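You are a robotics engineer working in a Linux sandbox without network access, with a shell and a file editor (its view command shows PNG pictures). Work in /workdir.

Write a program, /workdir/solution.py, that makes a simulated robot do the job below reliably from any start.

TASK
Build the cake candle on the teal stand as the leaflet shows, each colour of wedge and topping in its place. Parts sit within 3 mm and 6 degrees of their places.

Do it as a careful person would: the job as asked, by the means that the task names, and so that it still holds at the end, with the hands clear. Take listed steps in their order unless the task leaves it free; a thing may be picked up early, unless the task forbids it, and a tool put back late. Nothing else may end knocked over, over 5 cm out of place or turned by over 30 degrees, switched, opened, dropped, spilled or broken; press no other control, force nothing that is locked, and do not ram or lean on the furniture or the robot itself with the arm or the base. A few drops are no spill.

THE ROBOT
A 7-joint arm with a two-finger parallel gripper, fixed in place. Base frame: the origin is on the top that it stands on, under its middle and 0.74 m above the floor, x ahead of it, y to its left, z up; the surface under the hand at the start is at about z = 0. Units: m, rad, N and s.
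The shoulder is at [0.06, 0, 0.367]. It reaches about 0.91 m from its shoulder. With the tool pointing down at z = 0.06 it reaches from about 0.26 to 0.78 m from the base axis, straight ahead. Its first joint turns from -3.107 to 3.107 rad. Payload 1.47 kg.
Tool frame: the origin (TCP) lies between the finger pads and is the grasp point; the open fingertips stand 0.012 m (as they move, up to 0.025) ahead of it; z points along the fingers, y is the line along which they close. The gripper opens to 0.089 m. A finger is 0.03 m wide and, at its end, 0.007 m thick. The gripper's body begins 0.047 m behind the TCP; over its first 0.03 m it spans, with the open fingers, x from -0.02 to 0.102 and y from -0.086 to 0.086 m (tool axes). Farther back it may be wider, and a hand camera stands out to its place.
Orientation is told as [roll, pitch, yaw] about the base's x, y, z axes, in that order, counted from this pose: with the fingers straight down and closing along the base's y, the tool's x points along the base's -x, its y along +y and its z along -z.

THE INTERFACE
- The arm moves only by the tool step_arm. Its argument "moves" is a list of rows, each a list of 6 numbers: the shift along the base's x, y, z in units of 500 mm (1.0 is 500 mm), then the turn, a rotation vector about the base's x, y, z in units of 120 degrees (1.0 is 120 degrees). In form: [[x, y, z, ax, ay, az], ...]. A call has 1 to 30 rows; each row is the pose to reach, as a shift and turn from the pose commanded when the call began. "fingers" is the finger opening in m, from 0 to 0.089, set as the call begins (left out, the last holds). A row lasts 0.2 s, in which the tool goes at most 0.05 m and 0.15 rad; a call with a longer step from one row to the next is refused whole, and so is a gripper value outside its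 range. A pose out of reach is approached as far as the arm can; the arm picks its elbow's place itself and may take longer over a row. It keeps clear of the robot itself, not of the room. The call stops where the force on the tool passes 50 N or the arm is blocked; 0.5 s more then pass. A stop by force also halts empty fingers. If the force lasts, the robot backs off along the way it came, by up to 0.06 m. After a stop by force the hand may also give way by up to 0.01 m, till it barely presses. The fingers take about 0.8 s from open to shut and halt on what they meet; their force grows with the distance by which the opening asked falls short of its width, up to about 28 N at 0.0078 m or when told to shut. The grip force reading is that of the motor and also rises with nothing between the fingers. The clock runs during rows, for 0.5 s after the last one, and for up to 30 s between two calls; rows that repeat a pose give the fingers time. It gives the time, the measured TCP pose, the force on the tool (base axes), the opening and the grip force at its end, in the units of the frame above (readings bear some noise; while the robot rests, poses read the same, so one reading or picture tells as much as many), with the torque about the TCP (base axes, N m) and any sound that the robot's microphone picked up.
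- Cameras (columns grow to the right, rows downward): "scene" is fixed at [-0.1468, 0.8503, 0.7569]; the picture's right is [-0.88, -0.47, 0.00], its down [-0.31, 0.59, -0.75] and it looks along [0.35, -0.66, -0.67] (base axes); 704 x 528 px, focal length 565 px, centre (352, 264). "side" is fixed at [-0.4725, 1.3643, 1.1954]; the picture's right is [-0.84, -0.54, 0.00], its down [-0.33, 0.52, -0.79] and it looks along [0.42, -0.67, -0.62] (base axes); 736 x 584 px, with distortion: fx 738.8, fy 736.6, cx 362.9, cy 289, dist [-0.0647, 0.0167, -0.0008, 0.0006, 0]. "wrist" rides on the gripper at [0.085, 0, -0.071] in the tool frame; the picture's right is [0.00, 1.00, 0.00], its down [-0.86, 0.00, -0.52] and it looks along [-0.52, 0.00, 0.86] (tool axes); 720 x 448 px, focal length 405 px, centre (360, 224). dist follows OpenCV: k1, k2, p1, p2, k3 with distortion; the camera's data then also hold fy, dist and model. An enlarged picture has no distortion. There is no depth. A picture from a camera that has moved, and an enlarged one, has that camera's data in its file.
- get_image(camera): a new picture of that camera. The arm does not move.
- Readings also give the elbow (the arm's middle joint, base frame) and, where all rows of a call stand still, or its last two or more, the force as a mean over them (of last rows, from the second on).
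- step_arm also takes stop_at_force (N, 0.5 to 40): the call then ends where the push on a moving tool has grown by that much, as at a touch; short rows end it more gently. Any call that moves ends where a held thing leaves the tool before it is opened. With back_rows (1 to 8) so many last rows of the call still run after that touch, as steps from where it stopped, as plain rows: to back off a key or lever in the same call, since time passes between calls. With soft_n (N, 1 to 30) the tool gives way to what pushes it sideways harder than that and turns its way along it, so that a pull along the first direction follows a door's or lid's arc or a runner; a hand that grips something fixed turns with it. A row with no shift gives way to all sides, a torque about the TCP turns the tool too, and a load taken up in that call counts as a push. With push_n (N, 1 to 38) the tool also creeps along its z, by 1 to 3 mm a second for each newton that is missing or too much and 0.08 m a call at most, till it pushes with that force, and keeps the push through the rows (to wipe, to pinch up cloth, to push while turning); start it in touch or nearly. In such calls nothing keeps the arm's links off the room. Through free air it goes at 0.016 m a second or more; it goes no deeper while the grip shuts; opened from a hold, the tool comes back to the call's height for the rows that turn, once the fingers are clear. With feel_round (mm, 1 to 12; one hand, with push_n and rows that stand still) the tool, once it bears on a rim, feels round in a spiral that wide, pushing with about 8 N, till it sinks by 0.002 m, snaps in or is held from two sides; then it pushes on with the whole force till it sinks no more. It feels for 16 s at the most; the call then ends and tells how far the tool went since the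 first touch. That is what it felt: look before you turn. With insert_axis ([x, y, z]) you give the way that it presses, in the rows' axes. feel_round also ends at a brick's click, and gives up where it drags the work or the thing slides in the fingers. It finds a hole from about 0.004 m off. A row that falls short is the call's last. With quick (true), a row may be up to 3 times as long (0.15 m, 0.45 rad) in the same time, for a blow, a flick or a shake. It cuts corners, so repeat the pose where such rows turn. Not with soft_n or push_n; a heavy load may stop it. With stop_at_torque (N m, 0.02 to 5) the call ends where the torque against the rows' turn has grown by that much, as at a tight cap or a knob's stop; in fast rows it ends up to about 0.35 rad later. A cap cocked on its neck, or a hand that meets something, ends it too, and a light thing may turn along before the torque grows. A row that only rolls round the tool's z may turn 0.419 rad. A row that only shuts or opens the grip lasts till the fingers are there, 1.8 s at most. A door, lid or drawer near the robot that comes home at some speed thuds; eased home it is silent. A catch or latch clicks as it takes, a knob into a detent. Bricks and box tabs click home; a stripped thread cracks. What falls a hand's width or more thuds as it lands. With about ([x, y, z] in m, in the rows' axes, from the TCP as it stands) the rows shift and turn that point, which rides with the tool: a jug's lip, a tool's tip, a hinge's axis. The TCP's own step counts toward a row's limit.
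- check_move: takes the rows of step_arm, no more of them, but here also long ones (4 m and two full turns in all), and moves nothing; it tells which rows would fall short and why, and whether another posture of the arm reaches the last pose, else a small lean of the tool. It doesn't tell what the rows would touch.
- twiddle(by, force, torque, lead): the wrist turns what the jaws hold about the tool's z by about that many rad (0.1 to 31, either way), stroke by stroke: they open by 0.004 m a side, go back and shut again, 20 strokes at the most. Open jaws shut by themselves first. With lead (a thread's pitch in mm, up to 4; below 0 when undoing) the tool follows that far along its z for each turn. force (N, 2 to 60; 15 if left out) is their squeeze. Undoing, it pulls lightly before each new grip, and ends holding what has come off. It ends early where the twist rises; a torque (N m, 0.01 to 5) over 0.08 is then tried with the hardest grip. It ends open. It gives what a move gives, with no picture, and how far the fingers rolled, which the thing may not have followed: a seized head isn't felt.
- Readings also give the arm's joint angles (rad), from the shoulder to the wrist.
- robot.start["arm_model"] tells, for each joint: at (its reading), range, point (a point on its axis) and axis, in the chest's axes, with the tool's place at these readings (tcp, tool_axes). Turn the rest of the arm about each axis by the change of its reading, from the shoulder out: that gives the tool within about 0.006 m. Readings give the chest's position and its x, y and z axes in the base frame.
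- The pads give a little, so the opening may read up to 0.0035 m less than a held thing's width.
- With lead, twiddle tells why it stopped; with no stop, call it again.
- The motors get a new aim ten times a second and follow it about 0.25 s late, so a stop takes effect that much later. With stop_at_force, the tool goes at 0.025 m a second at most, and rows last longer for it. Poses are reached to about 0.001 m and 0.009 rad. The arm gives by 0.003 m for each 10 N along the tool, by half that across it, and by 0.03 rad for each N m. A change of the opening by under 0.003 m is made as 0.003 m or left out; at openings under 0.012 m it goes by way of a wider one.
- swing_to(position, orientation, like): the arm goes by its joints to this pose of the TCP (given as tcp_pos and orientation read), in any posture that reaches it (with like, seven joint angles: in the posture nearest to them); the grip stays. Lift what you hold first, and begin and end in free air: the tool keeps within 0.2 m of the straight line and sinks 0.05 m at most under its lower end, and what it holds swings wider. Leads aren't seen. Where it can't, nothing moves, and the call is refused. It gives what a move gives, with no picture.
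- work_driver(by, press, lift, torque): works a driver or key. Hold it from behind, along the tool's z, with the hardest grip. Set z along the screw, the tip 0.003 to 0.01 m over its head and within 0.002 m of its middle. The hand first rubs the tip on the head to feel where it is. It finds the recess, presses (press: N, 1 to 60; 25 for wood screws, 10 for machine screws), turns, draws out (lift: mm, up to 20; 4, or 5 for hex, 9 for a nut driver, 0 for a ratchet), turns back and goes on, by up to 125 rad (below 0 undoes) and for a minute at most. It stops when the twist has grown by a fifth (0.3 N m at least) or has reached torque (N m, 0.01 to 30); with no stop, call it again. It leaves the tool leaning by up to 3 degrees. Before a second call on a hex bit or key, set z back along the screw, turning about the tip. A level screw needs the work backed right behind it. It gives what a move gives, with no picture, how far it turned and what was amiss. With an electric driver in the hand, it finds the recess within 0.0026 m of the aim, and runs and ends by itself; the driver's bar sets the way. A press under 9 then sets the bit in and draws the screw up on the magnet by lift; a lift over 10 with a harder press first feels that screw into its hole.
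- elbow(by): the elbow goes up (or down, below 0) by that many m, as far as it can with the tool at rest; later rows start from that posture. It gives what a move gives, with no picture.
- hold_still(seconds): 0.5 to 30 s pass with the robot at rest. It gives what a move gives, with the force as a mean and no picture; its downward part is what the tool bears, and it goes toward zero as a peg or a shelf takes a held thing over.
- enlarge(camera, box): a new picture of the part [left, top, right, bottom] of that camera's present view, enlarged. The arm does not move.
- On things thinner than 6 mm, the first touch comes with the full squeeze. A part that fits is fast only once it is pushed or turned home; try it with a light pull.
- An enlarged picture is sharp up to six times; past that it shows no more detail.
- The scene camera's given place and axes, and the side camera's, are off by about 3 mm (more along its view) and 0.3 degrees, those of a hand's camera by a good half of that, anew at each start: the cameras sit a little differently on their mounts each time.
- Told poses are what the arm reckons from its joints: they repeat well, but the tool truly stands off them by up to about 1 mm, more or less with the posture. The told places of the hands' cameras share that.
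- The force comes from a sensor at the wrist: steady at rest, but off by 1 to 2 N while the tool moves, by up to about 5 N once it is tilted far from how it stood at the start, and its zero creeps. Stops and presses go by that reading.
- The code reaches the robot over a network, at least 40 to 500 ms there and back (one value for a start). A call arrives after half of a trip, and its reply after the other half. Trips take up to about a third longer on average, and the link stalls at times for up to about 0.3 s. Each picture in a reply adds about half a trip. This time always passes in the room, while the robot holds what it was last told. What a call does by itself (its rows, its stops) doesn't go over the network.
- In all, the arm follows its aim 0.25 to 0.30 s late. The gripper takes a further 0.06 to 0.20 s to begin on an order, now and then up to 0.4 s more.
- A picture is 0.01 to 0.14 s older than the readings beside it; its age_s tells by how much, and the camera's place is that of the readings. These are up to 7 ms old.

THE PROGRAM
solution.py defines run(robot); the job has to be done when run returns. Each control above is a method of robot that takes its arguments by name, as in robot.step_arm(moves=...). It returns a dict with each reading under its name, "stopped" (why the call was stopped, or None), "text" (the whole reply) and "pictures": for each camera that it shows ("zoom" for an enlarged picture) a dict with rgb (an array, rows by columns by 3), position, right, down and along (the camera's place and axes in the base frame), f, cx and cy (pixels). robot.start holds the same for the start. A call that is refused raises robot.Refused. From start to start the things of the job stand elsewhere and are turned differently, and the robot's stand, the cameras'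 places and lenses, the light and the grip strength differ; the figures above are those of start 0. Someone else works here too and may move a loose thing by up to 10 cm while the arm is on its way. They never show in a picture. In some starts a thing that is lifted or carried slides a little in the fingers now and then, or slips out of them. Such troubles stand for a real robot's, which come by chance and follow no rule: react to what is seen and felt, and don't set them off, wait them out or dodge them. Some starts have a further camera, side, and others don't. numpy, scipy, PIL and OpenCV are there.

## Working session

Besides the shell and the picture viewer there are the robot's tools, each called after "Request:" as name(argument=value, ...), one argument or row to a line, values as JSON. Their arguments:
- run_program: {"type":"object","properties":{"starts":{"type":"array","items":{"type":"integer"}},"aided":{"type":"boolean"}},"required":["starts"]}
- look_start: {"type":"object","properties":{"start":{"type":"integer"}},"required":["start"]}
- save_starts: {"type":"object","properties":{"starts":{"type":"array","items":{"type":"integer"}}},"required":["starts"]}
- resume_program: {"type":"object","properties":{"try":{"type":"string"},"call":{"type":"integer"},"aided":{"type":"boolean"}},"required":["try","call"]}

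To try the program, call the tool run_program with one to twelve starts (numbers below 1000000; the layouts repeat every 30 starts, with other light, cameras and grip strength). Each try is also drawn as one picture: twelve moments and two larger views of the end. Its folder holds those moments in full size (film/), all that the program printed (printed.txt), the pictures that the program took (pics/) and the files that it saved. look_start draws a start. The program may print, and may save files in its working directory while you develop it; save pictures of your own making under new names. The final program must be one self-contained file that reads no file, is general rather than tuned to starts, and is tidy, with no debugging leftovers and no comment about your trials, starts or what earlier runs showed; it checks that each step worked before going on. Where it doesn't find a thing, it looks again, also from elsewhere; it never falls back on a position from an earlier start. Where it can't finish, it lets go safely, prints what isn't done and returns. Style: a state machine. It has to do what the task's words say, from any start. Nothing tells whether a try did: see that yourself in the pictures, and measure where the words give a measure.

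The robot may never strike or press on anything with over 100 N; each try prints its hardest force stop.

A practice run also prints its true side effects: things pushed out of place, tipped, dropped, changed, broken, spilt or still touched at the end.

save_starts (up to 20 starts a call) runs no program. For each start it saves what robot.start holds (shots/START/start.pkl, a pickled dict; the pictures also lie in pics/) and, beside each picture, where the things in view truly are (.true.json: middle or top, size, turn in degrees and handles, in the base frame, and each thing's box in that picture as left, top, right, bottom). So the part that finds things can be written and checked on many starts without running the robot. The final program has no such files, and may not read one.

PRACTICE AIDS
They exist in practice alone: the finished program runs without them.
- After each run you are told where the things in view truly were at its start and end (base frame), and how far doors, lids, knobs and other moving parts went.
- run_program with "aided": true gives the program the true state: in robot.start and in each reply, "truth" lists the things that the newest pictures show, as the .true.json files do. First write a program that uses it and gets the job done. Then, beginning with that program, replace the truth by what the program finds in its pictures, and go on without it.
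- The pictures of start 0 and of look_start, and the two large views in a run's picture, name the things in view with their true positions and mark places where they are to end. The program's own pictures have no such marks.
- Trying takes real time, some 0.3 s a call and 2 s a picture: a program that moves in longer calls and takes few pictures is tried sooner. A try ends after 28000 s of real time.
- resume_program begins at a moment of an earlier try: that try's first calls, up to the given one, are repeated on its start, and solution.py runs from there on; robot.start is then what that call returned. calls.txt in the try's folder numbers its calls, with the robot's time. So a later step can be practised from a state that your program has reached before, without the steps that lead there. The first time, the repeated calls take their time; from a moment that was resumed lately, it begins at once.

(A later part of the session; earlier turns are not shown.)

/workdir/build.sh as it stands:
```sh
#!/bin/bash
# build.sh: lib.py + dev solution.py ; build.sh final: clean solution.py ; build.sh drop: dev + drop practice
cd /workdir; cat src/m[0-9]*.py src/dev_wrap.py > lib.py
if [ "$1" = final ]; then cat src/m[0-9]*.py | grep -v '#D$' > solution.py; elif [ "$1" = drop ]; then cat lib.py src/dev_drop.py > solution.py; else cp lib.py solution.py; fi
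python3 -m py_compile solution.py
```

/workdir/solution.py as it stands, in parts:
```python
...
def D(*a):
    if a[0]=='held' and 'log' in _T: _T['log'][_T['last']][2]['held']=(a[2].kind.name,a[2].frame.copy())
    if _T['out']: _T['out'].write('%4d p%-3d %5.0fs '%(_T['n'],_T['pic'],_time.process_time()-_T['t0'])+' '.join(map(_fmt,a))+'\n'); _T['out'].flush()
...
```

Request:
run_program(
  starts=[9037,9089,9033,9010,428,431,433,435,437,439,441,443],
  aided=true,
)

```text
start 9037: the program ran to its end; ended at 677 s after 364 calls; force stops 0; side effects: none; picture: runs/036_start9037/film.png
truly, at the start (base frame, m): pink wax cake wedge middle [0.688, 0.416, 0.024], turned -145.0 degrees; wax strawberry middle [0.221, -0.176, 0.018], turned 85.0 degrees; brown wax cake wedge middle [0.366, -0.017, 0.024], turned -62.0 degrees; wax cream swirl middle [0.62, 0.073, 0.017], turned 180.0 degrees; yellow wax cake wedge middle [0.311, 0.199, 0.024], turned -157.0 degrees; wax blueberry middle [0.246, -0.267, 0.013], turned 17.0 degrees; pink wax cake wedge middle [0.223, -0.032, 0.024], turned 65.0 degrees; wax strawberry middle [0.465, -0.098, 0.018], turned 48.0 degrees; brown wax cake wedge middle [0.331, 0.381, 0.024], turned 152.0 degrees; wax cream swirl middle [0.39, -0.203, 0.011], turned -122.0 degrees; yellow wax cake wedge middle [0.265, 0.057, 0.024], turned -117.0 degrees; wax blueberry middle [0.532, 0.246, 0.013], turned 98.0 degrees; cream centre candle middle [0.598, 0.234, 0.045], turned -58.0 degrees; purple wax flower middle [0.565, 0.019, 0.007], turned 44.0 degrees; leaflet middle [0.639, -0.101, 0.133], turned -135.0 degrees; teal cake stand middle [0.424, 0.113, 0.018], turned -135.0 degrees
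truly, at the end (base frame, m): pink wax cake wedge middle [0.392, 0.146, 0.054], turned 135.0 degrees; wax strawberry middle [0.388, 0.149, 0.079], turned -80.0 degrees; brown wax cake wedge middle [0.379, 0.101, 0.054], turned -165.0 degrees; wax cream swirl middle [0.475, 0.126, 0.078], turned -149.0 degrees; yellow wax cake wedge middle [0.412, 0.067, 0.054], turned -105.0 degrees; wax blueberry middle [0.437, 0.163, 0.074], turned -116.0 degrees; pink wax cake wedge middle [0.457, 0.08, 0.054], turned -45.0 degrees; wax strawberry middle [0.461, 0.076, 0.079], turned -133.0 degrees; brown wax cake wedge middle [0.47, 0.124, 0.054], turned 15.0 degrees; wax cream swirl middle [0.374, 0.1, 0.078], turned -99.0 degrees; yellow wax cake wedge middle [0.436, 0.158, 0.054], turned 75.0 degrees; wax blueberry middle [0.411, 0.062, 0.074], turned -81.0 degrees; cream centre candle middle [0.425, 0.113, 0.075], turned 77.0 degrees; purple wax flower middle [0.426, 0.112, 0.105], turned -15.0 degrees; teal cake stand middle [0.424, 0.113, 0.018], turned -135.0 degrees; topping rack middle [0.382, -0.127, 0.009], turned -135.0 degrees
The cake is built.

start 9089: the program ran to its end; ended at 791 s after 413 calls; force stops 0; side effects: none; picture: runs/036_start9089/film.png
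truly, at the start (base frame, m): pink wax cake wedge middle [0.657, 0.471, 0.024], turned 46.0 degrees; wax strawberry middle [0.545, 0.042, 0.018], turned 107.0 degrees; brown wax cake wedge middle [0.393, -0.005, 0.024], turned 153.0 degrees; wax cream swirl middle [0.624, 0.278, 0.017], turned 143.0 degrees; yellow wax cake wedge middle [0.593, 0.391, 0.024], turned 68.0 degrees; wax blueberry middle [0.3, -0.034, 0.013], turned 39.0 degrees; pink wax cake wedge middle [0.206, 0.001, 0.024], turned 177.0 degrees; wax strawberry middle [0.235, 0.134, 0.018], turned -39.0 degrees; brown wax cake wedge middle [0.6, 0.084, 0.024], turned -108.0 degrees; wax cream swirl middle [0.393, -0.194, 0.017], turned -21.0 degrees; yellow wax cake wedge middle [0.246, -0.117, 0.024], turned 80.0 degrees; wax blueberry middle [0.436, -0.243, 0.013], turned 83.0 degrees; cream centre candle middle [0.646, 0.187, 0.045], turned -40.0 degrees; purple wax flower middle [0.338, 0.065, 0.007], turned -124.0 degrees; topping rack middle [0.417, -0.092, 0.009], turned -135.0 degrees; leaflet middle [0.674, -0.07, 0.133], turned -133.0 degrees
truly, at the end (base frame, m): pink wax cake wedge middle [0.426, 0.181, 0.054], turned 135.0 degrees; wax strawberry middle [0.497, 0.112, 0.079], turned -123.0 degrees; brown wax cake wedge middle [0.503, 0.16, 0.054], turned 15.0 degrees; wax cream swirl middle [0.409, 0.135, 0.078], turned -6.0 degrees; yellow wax cake wedge middle [0.471, 0.194, 0.054], turned 75.0 degrees; wax blueberry middle [0.472, 0.199, 0.074], turned -6.0 degrees; pink wax cake wedge middle [0.493, 0.116, 0.054], turned -45.0 degrees; wax strawberry middle [0.422, 0.186, 0.079], turned -174.0 degrees; brown wax cake wedge middle [0.414, 0.136, 0.054], turned -165.0 degrees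; wax cream swirl middle [0.508, 0.162, 0.078], turned 102.0 degrees; yellow wax cake wedge middle [0.447, 0.104, 0.054], turned -105.0 degrees; wax blueberry middle [0.446, 0.098, 0.074], turned 8.0 degrees; cream centre candle middle [0.459, 0.148, 0.075], turned 65.0 degrees; purple wax flower middle [0.46, 0.149, 0.105], turned -14.0 degrees; teal cake stand middle [0.46, 0.149, 0.018], turned -135.0 degrees; topping rack middle [0.417, -0.092, 0.009], turned -135.0 degrees
The yellow wedge slipped out of the fingers.
The cake is built.

start 9033: the program ran to its end; ended at 665 s after 342 calls; force stops 0; side effects: none; picture: runs/036_start9033/film.png
truly, at the start (base frame, m): pink wax cake wedge middle [0.468, 0.368, 0.024], turned -88.0 degrees; wax strawberry middle [0.503, 0.071, 0.012], turned -13.0 degrees; brown wax cake wedge middle [0.328, 0.31, 0.024], turned 20.0 degrees; wax cream swirl middle [0.639, 0.157, 0.017], turned -118.0 degrees; yellow wax cake wedge middle [0.628, 0.478, 0.024], turned 99.0 degrees; wax blueberry middle [0.407, -0.25, 0.013], turned 26.0 degrees; pink wax cake wedge middle [0.29, 0.173, 0.024], turned -101.0 degrees; wax strawberry middle [0.391, -0.043, 0.018], turned -48.0 degrees; brown wax cake wedge middle [0.634, 0.281, 0.024], turned -110.0 degrees; wax cream swirl middle [0.232, -0.1, 0.017], turned -170.0 degrees; yellow wax cake wedge middle [0.371, 0.039, 0.024], turned -122.0 degrees; wax blueberry middle [0.406, -0.179, 0.013], turned 133.0 degrees; cream centre candle middle [0.821, 0.282, 0.045], turned -116.0 degrees; purple wax flower middle [0.347, -0.079, 0.007], turned -39.0 degrees; leaflet middle [0.683, -0.03, 0.133], turned -132.0 degrees; topping rack middle [0.453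, -0.056, 0.009], turned -135.0 degrees
truly, at the end (base frame, m): pink wax cake wedge middle [0.463, 0.217, 0.054], turned 135.0 degrees; wax strawberry middle [0.459, 0.221, 0.079], turned -122.0 degrees; brown wax cake wedge middle [0.541, 0.196, 0.054], turned 16.0 degrees; wax cream swirl middle [0.445, 0.17, 0.078], turned -131.0 degrees; yellow wax cake wedge middle [0.483, 0.139, 0.054], turned -105.0 degrees; wax blueberry middle [0.509, 0.233, 0.074], turned 112.0 degrees; pink wax cake wedge middle [0.529, 0.151, 0.054], turned -45.0 degrees; wax strawberry middle [0.532, 0.147, 0.079], turned -78.0 degrees; brown wax cake wedge middle [0.451, 0.172, 0.054], turned -165.0 degrees; wax cream swirl middle [0.547, 0.197, 0.078], turned 42.0 degrees; yellow wax cake wedge middle [0.507, 0.228, 0.054], turned 74.0 degrees; wax blueberry middle [0.482, 0.133, 0.074], turned -32.0 degrees; cream centre candle middle [0.496, 0.184, 0.075], turned -11.0 degrees; purple wax flower middle [0.494, 0.183, 0.105], turned -135.0 degrees; teal cake stand middle [0.495, 0.184, 0.018], turned -135.0 degrees; leaflet middle [0.683, -0.03, 0.133], turned -132.0 degrees
The cake is built.

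start 9010: the program ran to its end; ended at 998 s after 494 calls; force stops 0; side effects: none; picture: runs/036_start9010/film.png
truly, at the start (base frame, m): pink wax cake wedge middle [0.688, 0.369, 0.024], turned 35.0 degrees; wax strawberry middle [0.58, -0.001, 0.018], turned 87.0 degrees; brown wax cake wedge middle [0.347, -0.032, 0.024], turned -137.0 degrees; wax cream swirl middle [0.503, 0.23, 0.017], turned 132.0 degrees; yellow wax cake wedge middle [0.771, 0.093, 0.024], turned 144.0 degrees; wax blueberry middle [0.348, -0.118, 0.013], turned 170.0 degrees; pink wax cake wedge middle [0.327, 0.206, 0.024], turned -56.0 degrees; wax strawberry middle [0.4, -0.343, 0.018], turned 94.0 degrees; brown wax cake wedge middle [0.438, 0.292, 0.024], turned -28.0 degrees; wax cream swirl middle [0.281, -0.211, 0.017], turned 51.0 degrees; yellow wax cake wedge middle [0.243, -0.093, 0.024], turned 24.0 degrees; wax blueberry middle [0.363, -0.103, 0.009], turned 12.0 degrees; cream centre candle middle [0.569, 0.235, 0.045], turned 49.0 degrees; purple wax flower middle [0.234, -0.253, 0.007], turned 76.0 degrees; leaflet middle [0.61, -0.185, 0.133], turned -136.0 degrees; topping rack middle [0.417, -0.163, 0.009], turned -135.0 degrees
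truly, at the end (base frame, m): pink wax cake wedge middle [0.427, 0.111, 0.054], turned 135.0 degrees; wax strawberry middle [0.423, 0.115, 0.079], turned -137.0 degrees; brown wax cake wedge middle [0.416, 0.066, 0.054], turned -165.0 degrees; wax cream swirl middle [0.41, 0.064, 0.078], turned 101.0 degrees; yellow wax cake wedge middle [0.473, 0.122, 0.054], turned 75.0 degrees; wax blueberry middle [0.474, 0.128, 0.074], turned -69.0 degrees; pink wax cake wedge middle [0.493, 0.045, 0.054], turned -45.0 degrees; wax strawberry middle [0.497, 0.041, 0.079], turned -56.0 degrees; brown wax cake wedge middle [0.504, 0.09, 0.054], turned 15.0 degrees; wax cream swirl middle [0.51, 0.091, 0.078], turned -143.0 degrees; yellow wax cake wedge middle [0.447, 0.032, 0.054], turned -105.0 degrees; wax blueberry middle [0.446, 0.025, 0.074], turned 93.0 degrees; cream centre candle middle [0.46, 0.077, 0.075], turned -86.0 degrees; purple wax flower middle [0.46, 0.077, 0.105], turned 166.0 degrees; teal cake stand middle [0.46, 0.078, 0.018], turned -135.0 degrees; topping rack middle [0.417, -0.163, 0.009], turned -135.0 degrees
The yellow wedge slipped out of the fingers.
The yellow wedge slipped out of the fingers.
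The cake is built.

start 428: the program ran to its end; ended at 720 s after 339 calls; force stops 0; side effects: none; picture: runs/036_start428/film.png
truly, at the start (base frame, m): pink wax cake wedge middle [0.732, 0.128, 0.024], turned -90.0 degrees; wax strawberry middle [0.528, -0.068, 0.018], turned -118.0 degrees; brown wax cake wedge middle [0.258, 0.077, 0.024], turned -85.0 degrees; wax cream swirl middle [0.576, -0.001, 0.017], turned 27.0 degrees; yellow wax cake wedge middle [0.486, 0.108, 0.024], turned 26.0 degrees; wax blueberry middle [0.198, -0.039, 0.013], turned -163.0 degrees; pink wax cake wedge middle [0.158, -0.292, 0.024], turned 56.0 degrees; wax strawberry middle [0.316, -0.174, 0.018], turned -114.0 degrees; brown wax cake wedge middle [0.318, 0.209, 0.024], turned 103.0 degrees; wax cream swirl middle [0.331, -0.373, 0.017], turned 143.0 degrees; yellow wax cake wedge middle [0.183, -0.207, 0.024], turned -129.0 degrees; wax blueberry middle [0.274, -0.052, 0.013], turned 23.0 degrees; cream centre candle middle [0.564, 0.159, 0.045], turned -156.0 degrees; purple wax flower middle [0.232, -0.13, 0.007], turned -36.0 degrees; teal cake stand middle [0.389, 0.007, 0.018], turned -135.0 degrees; leaflet middle [0.639, -0.17, 0.133], turned -132.0 degrees
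truly, at the end (base frame, m): pink wax cake wedge middle [0.356, 0.04, 0.054], turned 135.0 degrees; wax strawberry middle [0.352, 0.044, 0.079], turned 44.0 degrees; brown wax cake wedge middle [0.344, -0.005, 0.054], turned -165.0 degrees; wax cream swirl middle [0.339, -0.006, 0.078], turned 50.0 degrees; yellow wax cake wedge middle [0.401, 0.052, 0.054], turned 75.0 degrees; wax blueberry middle [0.402, 0.059, 0.074], turned -42.0 degrees; pink wax cake wedge middle [0.422, -0.026, 0.054], turned -45.0 degrees; wax strawberry middle [0.426, -0.031, 0.079], turned 112.0 degrees; brown wax cake wedge middle [0.434, 0.019, 0.054], turned 15.0 degrees; wax cream swirl middle [0.439, 0.021, 0.078], turned 109.0 degrees; yellow wax cake wedge middle [0.378, -0.038, 0.054], turned -105.0 degrees; wax blueberry middle [0.377, -0.044, 0.074], turned -83.0 degrees; cream centre candle middle [0.389, 0.008, 0.075], turned -35.0 degrees; purple wax flower middle [0.389, 0.006, 0.105], turned 45.0 degrees; teal cake stand middle [0.389, 0.007, 0.018], turned -135.0 degrees; topping rack middle [0.347, -0.233, 0.009], turned -135.0 degrees
The cake is built.

start 431: the program ran to its end; ended at 604 s after 313 calls; force stops 0; side effects: none; picture: runs/036_start431/film.png
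truly, at the start (base frame, m): pink wax cake wedge middle [0.585, 0.311, 0.024], turned -83.0 degrees; wax strawberry middle [0.305, 0.118, 0.018], turned 177.0 degrees; brown wax cake wedge middle [0.2, 0.093, 0.024], turned 90.0 degrees; wax cream swirl middle [0.355, -0.161, 0.017], turned -24.0 degrees; yellow wax cake wedge middle [0.427, 0.45, 0.024], turned 153.0 degrees; wax blueberry middle [0.186, -0.035, 0.013], turned 108.0 degrees; pink wax cake wedge middle [0.194, -0.134, 0.024], turned 156.0 degrees; wax strawberry middle [0.324, 0.192, 0.018], turned -9.0 degrees; brown wax cake wedge middle [0.774, 0.339, 0.024], turned -91.0 degrees; wax cream swirl middle [0.4, -0.127, 0.017], turned 45.0 degrees; yellow wax cake wedge middle [0.391, 0.107, 0.024], turned -144.0 degrees; wax blueberry middle [0.338, 0.314, 0.013], turned -40.0 degrees; cream centre candle middle [0.561, 0.523, 0.045], turned 119.0 degrees; purple wax flower middle [0.285, 0.039, 0.007], turned 99.0 degrees; leaflet middle [0.671, 0.005, 0.133], turned -136.0 degrees; topping rack middle [0.417, -0.021, 0.009], turned -135.0 degrees
truly, at the end (base frame, m): pink wax cake wedge middle [0.492, 0.186, 0.054], turned -45.0 degrees; wax strawberry middle [0.496, 0.182, 0.079], turned 27.0 degrees; brown wax cake wedge middle [0.505, 0.23, 0.054], turned 15.0 degrees; wax cream swirl middle [0.511, 0.233, 0.078], turned -80.0 degrees; yellow wax cake wedge middle [0.448, 0.175, 0.054], turned -105.0 degrees; wax blueberry middle [0.472, 0.27, 0.074], turned 168.0 degrees; pink wax cake wedge middle [0.427, 0.252, 0.054], turned 135.0 degrees; wax strawberry middle [0.423, 0.257, 0.079], turned 156.0 degrees; brown wax cake wedge middle [0.415, 0.208, 0.054], turned -165.0 degrees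; wax cream swirl middle [0.41, 0.207, 0.078], turned -165.0 degrees; yellow wax cake wedge middle [0.471, 0.264, 0.054], turned 75.0 degrees; wax blueberry middle [0.447, 0.169, 0.074], turned -116.0 degrees; cream centre candle middle [0.46, 0.219, 0.075], turned 149.0 degrees; purple wax flower middle [0.459, 0.219, 0.105], turned -135.0 degrees; teal cake stand middle [0.46, 0.219, 0.018], turned -135.0 degrees; leaflet middle [0.671, 0.005, 0.133], turned -136.0 degrees
The cake is built.

start 433: the program ran to its end; ended at 711 s after 375 calls; force stops 0; side effects: none; picture: runs/036_start433/film.png
truly, at the start (base frame, m): pink wax cake wedge middle [-0.001, 0.579, 0.024], turned 6.0 degrees; wax strawberry middle [0.335, 0.009, 0.018], turned 137.0 degrees; brown wax cake wedge middle [0.166, 0.333, 0.024], turned 142.0 degrees; wax cream swirl middle [0.06, 0.515, 0.017], turned -106.0 degrees; yellow wax cake wedge middle [0.364, 0.528, 0.024], turned 66.0 degrees; wax blueberry middle [0.499, 0.162, 0.013], turned 24.0 degrees; pink wax cake wedge middle [0.041, 0.433, 0.024], turned -172.0 degrees; wax strawberry middle [0.186, 0.207, 0.018], turned 44.0 degrees; brown wax cake wedge middle [0.281, 0.73, 0.024], turned -174.0 degrees; wax cream swirl middle [0.241, 0.24, 0.017], turned 91.0 degrees; yellow wax cake wedge middle [0.269, 0.348, 0.024], turned 5.0 degrees; wax blueberry middle [0.1, 0.449, 0.013], turned 16.0 degrees; cream centre candle middle [0.232, 0.649, 0.045], turned -159.0 degrees; purple wax flower middle [0.285, 0.12, 0.007], turned -148.0 degrees; teal cake stand middle [0.22, 0.48, 0.018], turned -90.0 degrees
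truly, at the end (base frame, m): pink wax cake wedge middle [0.174, 0.479, 0.054], turned -179.0 degrees; wax strawberry middle [0.169, 0.479, 0.079], turned -133.0 degrees; brown wax cake wedge middle [0.198, 0.441, 0.054], turned -120.0 degrees; wax cream swirl middle [0.245, 0.524, 0.078], turned -16.0 degrees; yellow wax cake wedge middle [0.245, 0.44, 0.054], turned -60.0 degrees; wax blueberry middle [0.247, 0.435, 0.074], turned 23.0 degrees; pink wax cake wedge middle [0.266, 0.479, 0.054], turned 0.0 degrees; wax strawberry middle [0.272, 0.479, 0.079], turned -30.0 degrees; brown wax cake wedge middle [0.243, 0.519, 0.054], turned 60.0 degrees; wax cream swirl middle [0.196, 0.436, 0.078], turned 32.0 degrees; yellow wax cake wedge middle [0.197, 0.52, 0.054], turned 120.0 degrees; wax blueberry middle [0.194, 0.525, 0.074], turned 75.0 degrees; cream centre candle middle [0.221, 0.48, 0.075], turned -130.0 degrees; purple wax flower middle [0.222, 0.48, 0.105], turned -90.0 degrees; teal cake stand middle [0.22, 0.48, 0.018], turned -90.0 degrees; topping rack middle [0.36, 0.28, 0.009], turned -90.0 degrees
The cake is built.

start 435: the program ran to its end; ended at 694 s after 373 calls; force stops 0; side effects: none; picture: runs/036_start435/film.png
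truly, at the start (base frame, m): pink wax cake wedge middle [0.268, 0.626, 0.024], turned 166.0 degrees; wax strawberry middle [0.206, 0.31, 0.018], turned -8.0 degrees; brown wax cake wedge middle [0.3, 0.345, 0.024], turned 13.0 degrees; wax cream swirl middle [0.15, 0.545, 0.017], turned -70.0 degrees; yellow wax cake wedge middle [0.304, 0.712, 0.024], turned -103.0 degrees; wax blueberry middle [0.322, 0.121, 0.013], turned 26.0 degrees; pink wax cake wedge middle [0.237, 0.118, 0.024], turned 44.0 degrees; wax strawberry middle [0.429, 0.531, 0.018], turned -156.0 degrees; brown wax cake wedge middle [0.141, 0.73, 0.024], turned 123.0 degrees; wax cream swirl middle [0.11, 0.275, 0.017], turned 94.0 degrees; yellow wax cake wedge middle [0.277, 0.242, 0.024], turned -52.0 degrees; wax blueberry middle [0.313, 0.176, 0.013], turned -9.0 degrees; cream centre candle middle [0.387, 0.625, 0.045], turned -179.0 degrees; purple wax flower middle [0.148, 0.349, 0.007], turned -94.0 degrees; teal cake stand middle [0.27, 0.48, 0.018], turned -90.0 degrees
truly, at the end (base frame, m): pink wax cake wedge middle [0.318, 0.48, 0.054], turned 0.0 degrees; wax strawberry middle [0.324, 0.48, 0.079], turned -82.0 degrees; brown wax cake wedge middle [0.294, 0.52, 0.054], turned 61.0 degrees; wax cream swirl middle [0.246, 0.435, 0.078], turned -159.0 degrees; yellow wax cake wedge middle [0.246, 0.52, 0.054], turned 120.0 degrees; wax blueberry middle [0.243, 0.524, 0.074], turned 177.0 degrees; pink wax cake wedge middle [0.225, 0.48, 0.054], turned -180.0 degrees; wax strawberry middle [0.218, 0.48, 0.079], turned -157.0 degrees; brown wax cake wedge middle [0.248, 0.44, 0.054], turned -120.0 degrees; wax cream swirl middle [0.297, 0.526, 0.078], turned -145.0 degrees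; yellow wax cake wedge middle [0.294, 0.44, 0.054], turned -60.0 degrees; wax blueberry middle [0.296, 0.436, 0.074], turned -24.0 degrees; cream centre candle middle [0.271, 0.48, 0.075], turned 166.0 degrees; purple wax flower middle [0.271, 0.48, 0.105], turned -90.0 degrees; teal cake stand middle [0.27, 0.48, 0.018], turned -90.0 degrees; topping rack middle [0.41, 0.28, 0.009], turned -90.0 degrees
The cake is built.

start 437: the program ran to its end; ended at 744 s after 406 calls; force stops 0; side effects: none; picture: runs/036_start437/film.png
truly, at the start (base frame, m): pink wax cake wedge middle [0.294, 0.5, 0.024], turned 86.0 degrees; wax strawberry middle [0.459, 0.151, 0.018], turned -93.0 degrees; brown wax cake wedge middle [0.19, 0.093, 0.024], turned 26.0 degrees; wax cream swirl middle [0.111, 0.288, 0.017], turned 62.0 degrees; yellow wax cake wedge middle [0.152, 0.588, 0.024], turned -104.0 degrees; wax blueberry middle [0.518, -0.021, 0.013], turned 82.0 degrees; pink wax cake wedge middle [0.089, 0.353, 0.024], turned 110.0 degrees; wax strawberry middle [0.344, 0.032, 0.018], turned 12.0 degrees; brown wax cake wedge middle [0.427, 0.596, 0.024], turned -35.0 degrees; wax cream swirl middle [0.515, 0.111, 0.017], turned -169.0 degrees; yellow wax cake wedge middle [0.282, 0.245, 0.024], turned 20.0 degrees; wax blueberry middle [0.287, 0.087, 0.013], turned -64.0 degrees; cream centre candle middle [0.404, 0.724, 0.045], turned -63.0 degrees; purple wax flower middle [0.163, 0.226, 0.007], turned -80.0 degrees; teal cake stand middle [0.27, 0.38, 0.018], turned -90.0 degrees
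truly, at the end (base frame, m): pink wax cake wedge middle [0.316, 0.379, 0.054], turned 0.0 degrees; wax strawberry middle [0.219, 0.381, 0.079], turned -77.0 degrees; brown wax cake wedge middle [0.293, 0.419, 0.054], turned 60.0 degrees; wax cream swirl middle [0.296, 0.424, 0.078], turned -47.0 degrees; yellow wax cake wedge middle [0.247, 0.419, 0.054], turned 120.0 degrees; wax blueberry middle [0.244, 0.424, 0.074], turned -99.0 degrees; pink wax cake wedge middle [0.225, 0.38, 0.054], turned -180.0 degrees; wax strawberry middle [0.322, 0.38, 0.079], turned -79.0 degrees; brown wax cake wedge middle [0.248, 0.341, 0.054], turned -120.0 degrees; wax cream swirl middle [0.244, 0.335, 0.078], turned -17.0 degrees; yellow wax cake wedge middle [0.294, 0.339, 0.054], turned -60.0 degrees; wax blueberry middle [0.296, 0.334, 0.074], turned 168.0 degrees; cream centre candle middle [0.27, 0.38, 0.075], turned 26.0 degrees; purple wax flower middle [0.271, 0.381, 0.105], turned -90.0 degrees; teal cake stand middle [0.27, 0.38, 0.018], turned -90.0 degrees; topping rack middle [0.41, 0.18, 0.009], turned -90.0 degrees
The cake is built.

start 439: the program ran to its end; ended at 995 s after 479 calls; force stops 0; side effects: none; picture: runs/036_start439/film.png
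truly, at the start (base frame, m): pink wax cake wedge middle [0.678, 0.332, 0.024], turned 56.0 degrees; wax strawberry middle [0.402, 0.0, 0.018], turned 79.0 degrees; brown wax cake wedge middle [0.347, 0.156, 0.024], turned -32.0 degrees; wax cream swirl middle [0.631, 0.138, 0.017], turned -50.0 degrees; yellow wax cake wedge middle [0.424, 0.349, 0.024], turned 52.0 degrees; wax blueberry middle [0.447, -0.161, 0.013], turned 25.0 degrees; pink wax cake wedge middle [0.218, 0.081, 0.024], turned 125.0 degrees; wax strawberry middle [0.421, -0.015, 0.012], turned -55.0 degrees; brown wax cake wedge middle [0.72, 0.207, 0.024], turned 177.0 degrees; wax cream swirl middle [0.355, -0.218, 0.017], turned -132.0 degrees; yellow wax cake wedge middle [0.449, 0.098, 0.024], turned 87.0 degrees; wax blueberry middle [0.393, 0.235, 0.013], turned 117.0 degrees; cream centre candle middle [0.725, 0.505, 0.045], turned 140.0 degrees; purple wax flower middle [0.269, -0.032, 0.007], turned 110.0 degrees; topping rack middle [0.488, -0.021, 0.009], turned -135.0 degrees; teal cake stand middle [0.53, 0.219, 0.018], turned -135.0 degrees
truly, at the end (base frame, m): pink wax cake wedge middle [0.496, 0.252, 0.054], turned 135.0 degrees; wax strawberry middle [0.566, 0.182, 0.079], turned -178.0 degrees; brown wax cake wedge middle [0.576, 0.231, 0.054], turned 14.0 degrees; wax cream swirl middle [0.582, 0.232, 0.078], turned -53.0 degrees; yellow wax cake wedge middle [0.519, 0.174, 0.054], turned -105.0 degrees; wax blueberry middle [0.544, 0.269, 0.074], turned -20.0 degrees; pink wax cake wedge middle [0.562, 0.187, 0.054], turned -45.0 degrees; wax strawberry middle [0.492, 0.257, 0.079], turned -20.0 degrees; brown wax cake wedge middle [0.486, 0.207, 0.054], turned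 -165.0 degrees; wax cream swirl middle [0.481, 0.205, 0.078], turned -133.0 degrees; yellow wax cake wedge middle [0.543, 0.264, 0.054], turned 75.0 degrees; wax blueberry middle [0.517, 0.169, 0.074], turned -95.0 degrees; cream centre candle middle [0.53, 0.219, 0.075], turned 4.0 degrees; purple wax flower middle [0.528, 0.219, 0.105], turned -14.0 degrees; teal cake stand middle [0.53, 0.219, 0.018], turned -135.0 degrees; leaflet middle [0.744, 0.009, 0.133], turned -135.0 degrees
The cake is built.

start 441: the program ran to its end; ended at 745 s after 380 calls; force stops 0; side effects: none; picture: runs/036_start441/film.png
truly, at the start (base frame, m): pink wax cake wedge middle [0.266, -0.132, 0.024], turned 98.0 degrees; wax strawberry middle [0.583, -0.245, 0.018], turned 82.0 degrees; brown wax cake wedge middle [0.536, -0.415, 0.024], turned 78.0 degrees; wax cream swirl middle [0.717, -0.287, 0.017], turned 30.0 degrees; yellow wax cake wedge middle [0.27, 0.003, 0.024], turned -42.0 degrees; wax blueberry middle [0.589, -0.081, 0.013], turned -34.0 degrees; pink wax cake wedge middle [0.451, -0.338, 0.024], turned 33.0 degrees; wax strawberry middle [0.74, -0.407, 0.018], turned -78.0 degrees; brown wax cake wedge middle [0.4, 0.014, 0.024], turned -122.0 degrees; wax cream swirl middle [0.64, -0.441, 0.017], turned -16.0 degrees; yellow wax cake wedge middle [0.648, -0.334, 0.024], turned 92.0 degrees; wax blueberry middle [0.722, -0.46, 0.013], turned 44.0 degrees; cream centre candle middle [0.281, 0.104, 0.045], turned -56.0 degrees; purple wax flower middle [0.314, -0.221, 0.007], turned 49.0 degrees; teal cake stand middle [0.488, -0.177, 0.018], turned -45.0 degrees; leaflet middle [0.691, 0.012, 0.133], turned -46.0 degrees
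truly, at the end (base frame, m): pink wax cake wedge middle [0.455, -0.209, 0.054], turned -135.0 degrees; wax strawberry middle [0.525, -0.14, 0.079], turned 158.0 degrees; brown wax cake wedge middle [0.476, -0.132, 0.054], turned 106.0 degrees; wax cream swirl middle [0.475, -0.127, 0.078], turned 153.0 degrees; yellow wax cake wedge middle [0.533, -0.188, 0.054], turned -15.0 degrees; wax blueberry middle [0.438, -0.163, 0.074], turned -140.0 degrees; pink wax cake wedge middle [0.52, -0.144, 0.054], turned 45.0 degrees; wax strawberry middle [0.451, -0.213, 0.079], turned -32.0 degrees; brown wax cake wedge middle [0.501, -0.221, 0.054], turned -75.0 degrees; wax cream swirl middle [0.503, -0.226, 0.078], turned -110.0 degrees; yellow wax cake wedge middle [0.444, -0.165, 0.054], turned 165.0 degrees; wax blueberry middle [0.539, -0.19, 0.074], turned 44.0 degrees; cream centre candle middle [0.489, -0.176, 0.075], turned -100.0 degrees; purple wax flower middle [0.488, -0.177, 0.105], turned 75.0 degrees; teal cake stand middle [0.488, -0.177, 0.018], turned -45.0 degrees; leaflet middle [0.691, 0.012, 0.133], turned -46.0 degrees
The cake is built.

start 443: the program ran to its end; ended at 871 s after 433 calls; force stops 0; side effects: none; picture: runs/036_start443/film.png
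truly, at the start (base frame, m): pink wax cake wedge middle [0.632, 0.309, 0.024], turned -108.0 degrees; wax strawberry middle [0.306, -0.253, 0.018], turned -69.0 degrees; brown wax cake wedge middle [0.326, 0.192, 0.024], turned 128.0 degrees; wax cream swirl middle [0.29, 0.072, 0.017], turned -73.0 degrees; yellow wax cake wedge middle [0.584, 0.026, 0.024], turned 140.0 degrees; wax blueberry middle [0.256, 0.126, 0.013], turned 13.0 degrees; pink wax cake wedge middle [0.327, 0.006, 0.024], turned -139.0 degrees; wax strawberry middle [0.299, -0.176, 0.018], turned -171.0 degrees; brown wax cake wedge middle [0.613, 0.179, 0.024], turned 57.0 degrees; wax cream swirl middle [0.35, -0.116, 0.017], turned -76.0 degrees; yellow wax cake wedge middle [0.411, -0.044, 0.024], turned -85.0 degrees; wax blueberry middle [0.592, -0.046, 0.013], turned 38.0 degrees; cream centre candle middle [0.373, 0.27, 0.045], turned 152.0 degrees; purple wax flower middle [0.224, -0.072, 0.007], turned 161.0 degrees; teal cake stand middle [0.495, 0.113, 0.018], turned -135.0 degrees; topping rack middle [0.453, -0.127, 0.009], turned -135.0 degrees
truly, at the end (base frame, m): pink wax cake wedge middle [0.461, 0.146, 0.054], turned 135.0 degrees; wax strawberry middle [0.533, 0.076, 0.079], turned -174.0 degrees; brown wax cake wedge middle [0.539, 0.126, 0.054], turned 15.0 degrees; wax cream swirl middle [0.444, 0.101, 0.078], turned -56.0 degrees; yellow wax cake wedge middle [0.506, 0.158, 0.054], turned 74.0 degrees; wax blueberry middle [0.508, 0.165, 0.074], turned 87.0 degrees; pink wax cake wedge middle [0.528, 0.081, 0.054], turned -45.0 degrees; wax strawberry middle [0.458, 0.15, 0.079], turned -11.0 degrees; brown wax cake wedge middle [0.45, 0.102, 0.054], turned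 -165.0 degrees; wax cream swirl middle [0.546, 0.128, 0.078], turned -153.0 degrees; yellow wax cake wedge middle [0.483, 0.067, 0.054], turned -105.0 degrees; wax blueberry middle [0.481, 0.061, 0.074], turned -8.0 degrees; cream centre candle middle [0.495, 0.113, 0.075], turned 138.0 degrees; purple wax flower middle [0.495, 0.112, 0.105], turned 106.0 degrees; teal cake stand middle [0.495, 0.113, 0.018], turned -135.0 degrees; topping rack middle [0.453, -0.127, 0.009], turned -135.0 degrees
The brown wedge slipped out of the fingers.
The strawberry slipped out of the fingers.
The cake is built.
```

```bash
cd /workdir; python3 score.py 036; grep -c "no route" runs/036*/trace.txt | tr '\n' ' '; echo; grep -h "stirred\|replan\|STOPPED\|TOUCHED\|divert " runs/036*/trace.txt | cut -c1-170 | head -30; for s in 9037 9089 9033 9010 428; do head -10 runs/036_start$s/calls.txt | awk '{printf "%s:%s ",$2,$4} END{print ""}'; done
```

```text
036_start428 L8 OK (worst 1.8mm 0deg) | align1 inspe10 searc0 appro16 grip15 carry15 relea15 stop0 ref0  718s 126s
036_start431 L11 OK (worst 1.7mm 1deg) | align1 inspe8 searc0 appro14 grip14 carry14 relea14 stop0 ref0  603s 112s
036_start433 L13 OK (worst 2.3mm 1deg) | align1 inspe15 searc0 appro16 grip16 carry17 relea16 stop0 ref1  710s 126s
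036_start435 L15 OK (worst 2.0mm 1deg) | align1 inspe8 searc0 appro17 grip17 carry17 relea17 stop0 ref0  693s 125s
036_start437 L17 OK (worst 1.5mm 0deg) | align1 inspe12 searc0 appro18 grip17 carry21 relea17 stop0 ref0  743s 135s
036_start439 L19 OK (worst 2.0mm 1deg) | align1 inspe19 searc0 appro21 grip20 carry22 relea20 stop0 ref1  993s 153s
036_start441 L21 OK (worst 2.0mm 1deg) | align1 inspe8 searc0 appro18 grip17 carry20 relea16 stop0 ref0  744s 134s
036_start443 L23 OK (worst 1.9mm 1deg) | align1 inspe16 searc2 appro19 grip19 carry21 relea17 stop2 ref0  870s 156s
036_start9010 L10 OK (worst 2.8mm 1deg) | align1 inspe21 searc2 appro22 grip20 carry27 relea18 stop2 ref0  996s 172s
036_start9033 L3 OK (worst 1.8mm 1deg) | align1 inspe10 searc0 appro15 grip15 carry15 relea15 stop0 ref1  664s 111s
036_start9037 L7 OK (worst 2.2mm 0deg) | align1 inspe13 searc0 appro15 grip15 carry16 relea15 stop0 ref1  676s 125s
036_start9089 L29 OK (worst 2.3mm 1deg) | align1 inspe15 searc1 appro19 grip18 carry18 relea17 stop1 ref1  790s 137s
runs/036_start428/trace.txt:0 runs/036_start431/trace.txt:0 runs/036_start433/trace.txt:0 runs/036_start435/trace.txt:0 runs/036_start437/trace.txt:0 runs/036_start439/trace.txt:0 runs/036_start441/trace.txt:0 runs/036_start443/trace.txt:0 runs/036_start9010/trace.txt:0 runs/036_start9033/trace.txt:0 runs/036_start9037/trace.txt:0 runs/036_start9089/trace.txt:0 
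 130 p29     57s divert [0.08, 0.46, 0.0]
  58 p16     38s STOPPED swing_to the held thing left the tool; the commanded pose is now the measured one
 249 p50    102s STOPPED swing_to the held thing left the tool; the commanded pose is now the measured one
  77 p19     42s STOPPED step_arm stopped in row 4: the held thing left the tool; the commanded pose is now the measured one
 128 p28     54s divert [0.29, 0.34, 0.0]
 222 p45     78s STOPPED step_arm stopped in row 4: the held thing left the tool; the commanded pose is now the measured one
 288 p59    102s replan [0.3, -0.02, 0.41, 2.49, 0.0, 0.68, -2.28] [0.7, -0.02, 0.0, 2.49, -0.01, 0.67, -2.27]
 330 p65    112s replan [-0.06, 0.03, 0.47, 2.44, -0.01, 0.68, -0.88] [0.4, 0.02, 0.0, 2.44, 0.01, 0.68, -0.9]
 148 p31     56s STOPPED step_arm stopped in row 4: the held thing left the tool; the commanded pose is now the measured one
1.6:step_arm 3.6:swing_to 6.2:swing_to 6.3:get_image 10.7:swing_to 10.7:get_image 12.6:step_arm 12.6:get_image 14.3:step_arm 14.3:get_image 
1.5:step_arm 3.5:swing_to 5.9:swing_to 6.0:get_image 10.6:swing_to 10.7:get_image 12.4:step_arm 12.5:get_image 14.2:step_arm 14.3:get_image 
1.5:step_arm 3.2:swing_to 5.7:swing_to 5.8:get_image 10.6:swing_to 12.1:swing_to 12.2:get_image 14.2:step_arm 14.3:get_image 16.1:step_arm 
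1.7:step_arm 3.7:swing_to 6.3:swing_to 6.5:get_image 11.6:swing_to 11.8:get_image 13.9:step_arm 14.1:get_image 16.0:step_arm 16.2:get_image 
1.5:step_arm 3.6:swing_to 6.2:swing_to 6.5:get_image 11.5:swing_to 11.8:get_image 13.9:step_arm 14.2:get_image 16.1:step_arm 16.4:get_image 
```

```bash
cd /workdir && grep "misfit" runs/036_start9010/trace.txt | cut -c1-200; cat endstat.py | head -40; python3 endstat.py 036 | tail -30
```

```text
  51 p15     36s misfit True [1.0, 0.32] <pink wedge [426, 111, 54] t0 y136 ERR [-1.0, -0.1, -0.3] t0 dy0.5>
  68 p18     40s misfit True [1.18, 0.06] <brown wedge [414, 66, 54] t0 y-165 ERR [-1.0, -0.2, -0.3] t0 dy0.2>
 155 p33     59s misfit True [0.32, 0.47] <yellow wedge [448, 33, 53] t0 y-104 ERR [-0.1, 0.0, -0.8] t0 dy-0.3>
 173 p36     63s misfit True [0.39, 0.1] <pink wedge [493, 46, 53] t0 y-45 ERR [-0.3, 0.7, -0.9] t0 dy0.3>
 190 p39     67s misfit True [0.59, 0.41] <brown wedge [503, 90, 53] t0 y16 ERR [-0.5, 0.4, -0.6] t0 dy0.6>
 246 p50     89s misfit True [1.04, 0.18] <yellow wedge [472, 122, 53] t0 y75 ERR [-0.5, -0.3, -0.7] t0 dy0.0>
 264 p53     91s misfit True [0.68, 0.0] <candle [460, 77, 75] t0 y-135 ERR [-0.2, -0.2, 0.1] t0>
 318 p65    110s misfit False [2.14, 0.0] <blueberry [446, 26, 75] t0 y-105 ERR [0.2, 0.6, 1.2] t0>
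 318 p65    110s misfit False [2.14, 0.0] <blueberry [446, 26, 75] t0 y-105 ERR [0.2, 0.6, 1.2] t0>
 321 p66    112s misfit True [1.69, 0.0] <blueberry [445, 25, 75] t0 y-105 ERR [-0.8, 0.3, 1.2] t0>
 342 p70    119s misfit False [3.02, 1.12] <brown wedge [502, 91, 54] t0 y16 ERR [-2.4, 1.2, -0.5] t0 dy1.4>
 342 p70    119s misfit False [3.02, 1.12] <brown wedge [502, 91, 54] t0 y16 ERR [-2.4, 1.2, -0.5] t0 dy1.4>
 345 p71    122s misfit True [1.16, 0.02] <brown wedge [503, 91, 53] t0 y15 ERR [-0.8, 1.1, -0.6] t0 dy0.2>
 352 p73    127s misfit True [0.52, 0.0] <strawberry [422, 115, 78] t0 y135 ERR [-1.1, -0.5, -0.5] t0>
 376 p78    138s misfit True [0.92, 0.0] <cream swirl [410, 65, 78] t0 y-165 ERR [0.3, 1.2, -0.1] t0>
 402 p83    144s misfit True [0.96, 0.0] <strawberry [497, 40, 78] t0 y-45 ERR [-0.2, -1.1, -0.9] t0>
 427 p88    152s misfit True [0.92, 0.0] <cream swirl [509, 91, 77] t0 y15 ERR [-1.1, -0.1, -0.7] t0>
 448 p92    158s misfit True [1.16, 0.0] <blueberry [474, 127, 75] t0 y75 ERR [-0.4, -0.6, 1.1] t0>
 466 p95    162s misfit False [2.2, 1.01] <flower [461, 77, 106] t0 y-136 ERR [0.1, -0.9, 1.4] t0 dy-0.8>
 466 p95    162s misfit False [2.2, 1.01] <flower [461, 77, 106] t0 y-136 ERR [0.1, -0.9, 1.4] t0 dy-0.8>
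 469 p96    164s misfit False [2.07, 0.22] <flower [460, 79, 106] t0 y-135 ERR [-1.3, 0.5, 1.5] t0 dy0.0>
 486 p99    169s misfit True [1.46, 0.38] <flower [460, 77, 106] t0 y-135 ERR [-0.0, 0.1, 1.1] t0 dy-1.1>
import sys,glob,pickle,numpy as np,collections
R=collections.defaultdict(list)
for pre in sys.argv[1:]:
  for r in sorted(glob.glob(f'runs/{pre}*')):
    L=pickle.load(open(r+'/log.pkl','rb')); T=[]
    for e in L[-2:]:
        for t in (e[2].get('truth') or []) if isinstance(e[2],dict) else []:
            if t not in T: T.append(t)
    st=[t for t in T if 'stand' in t['name']]
    if not st: continue
    st=st[0]; c=np.array(st['centre'][:2])
    for t in T:
        d=(np.array(t['centre'][:2])-c)*1e3
        if t is st or np.linalg.norm(d)>62 or t['centre'][2]<.04: continue
        a=np.degrees(np.arctan2(d[1],d[0])); rel=(a-st['yaw']+90+30)%60-30
        n='wedge' if 'wedge' in t['name'] else t['name']
        R[n].append((np.linalg.norm(d),np.radians(rel)*np.linalg.norm(d)) if np.linalg.norm(d)>20 else d)
for n,v in R.items():
    v=np.array(v); print(n,len(v),'mean',v.mean(0).round(2),'sd',v.std(0).round(2),'min',v.min(0).round(1),'max',v.max(0).round(1))
wedge 72 mean [46.32  0.08] sd [0.78 0.69] min [44.4 -1.3] max [48.   1.7]
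wax strawberry 24 mean [52.25 -0.16] sd [0.78 0.52] min [50.9 -1. ] max [54.  1.]
wax cream swirl 24 mean [51.88  0.08] sd [1.02 0.88] min [49.7 -1.6] max [53.6  1.8]
wax blueberry 24 mean [52.32  0.4 ] sd [0.93 0.7 ] min [51.  -0.8] max [54.8  1.6]
cream centre candle 12 mean [ 0.33 -0.  ] sd [0.62 0.58] min [-1. -1.] max [1. 1.]
purple wax flower 12 mean [ 0.17 -0.33] sd [1.14 0.62] min [-2. -1.] max [2. 1.]
```

```bash
cd /workdir && ./build.sh final && cp solution.py tmp/final_c.py && rm -rf tmp/src_final_c && cp -r src tmp/src_final_c && awk 'length>100' solution.py; grep -c "D(" solution.py; cat endcheck.py; head -2 tmp/e022.txt
```

```text
0
"""endcheck.py FILE: rows 'start | stand x y yaw | pink x y yaw; ...' in mm, from the reported true end state"""
import sys,numpy as np
order='P S B C Y U P S B C Y U K F'.split()
for line in open(sys.argv[1]):
    if not line.strip(): continue
    s,st,rest=line.split('|'); cx,cy,Y=map(float,st.split()); rows=[list(map(float,r.split())) for r in rest.split(';')]
    assert len(rows)==14,(s,len(rows)); used=set(); worst=(0,''); wa=0
    for n,r in zip(order,rows):
        p=np.array(r[:2])-(cx,cy)
        if n in 'KF':
            e=np.hypot(*p); a=abs((r[2]-Y+30)%60-30) if n=='F' else 0
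        else:
            k0='PBY'.find(n) if n in 'PBY' else 'SCU'.find(n); R=46.2 if n in 'PBY' else 52
            c=[(np.hypot(*(p-R*np.array([np.cos(np.radians(Y+60*k-90)),np.sin(np.radians(Y+60*k-90))]))),k) for k in (k0,k0+3)]
            e,k=min(c); assert (n,k) not in used; used.add((n,k))
            a=abs((r[2]-(Y+60*k-90)+180)%360-180) if n in 'PBY' else 0
        worst=max(worst,(e,n)); wa=max(wa,a)
    print(s,'worst shift %.1f mm (%s), worst turn %.0f deg'%(*worst,wa),'OK' if worst[0]<3 and wa<6 else 'OUT')
231|488 -177 -45|455 -210 -135;451 -214;501 -222 -75;474 -126;533 -188 -15;538 -190;520 -143 45;525 -139;476 -132 105;502 -227;443 -164 165;438 -164;488 -177;489 -178 -45
232|270 430 -90|224 430 180;322 430;293 470 60;245 385;294 389 -60;244 474;316 430 1;218 430;248 389 -120;296 475;247 469 120;297 385;270 429;270 429 150
```

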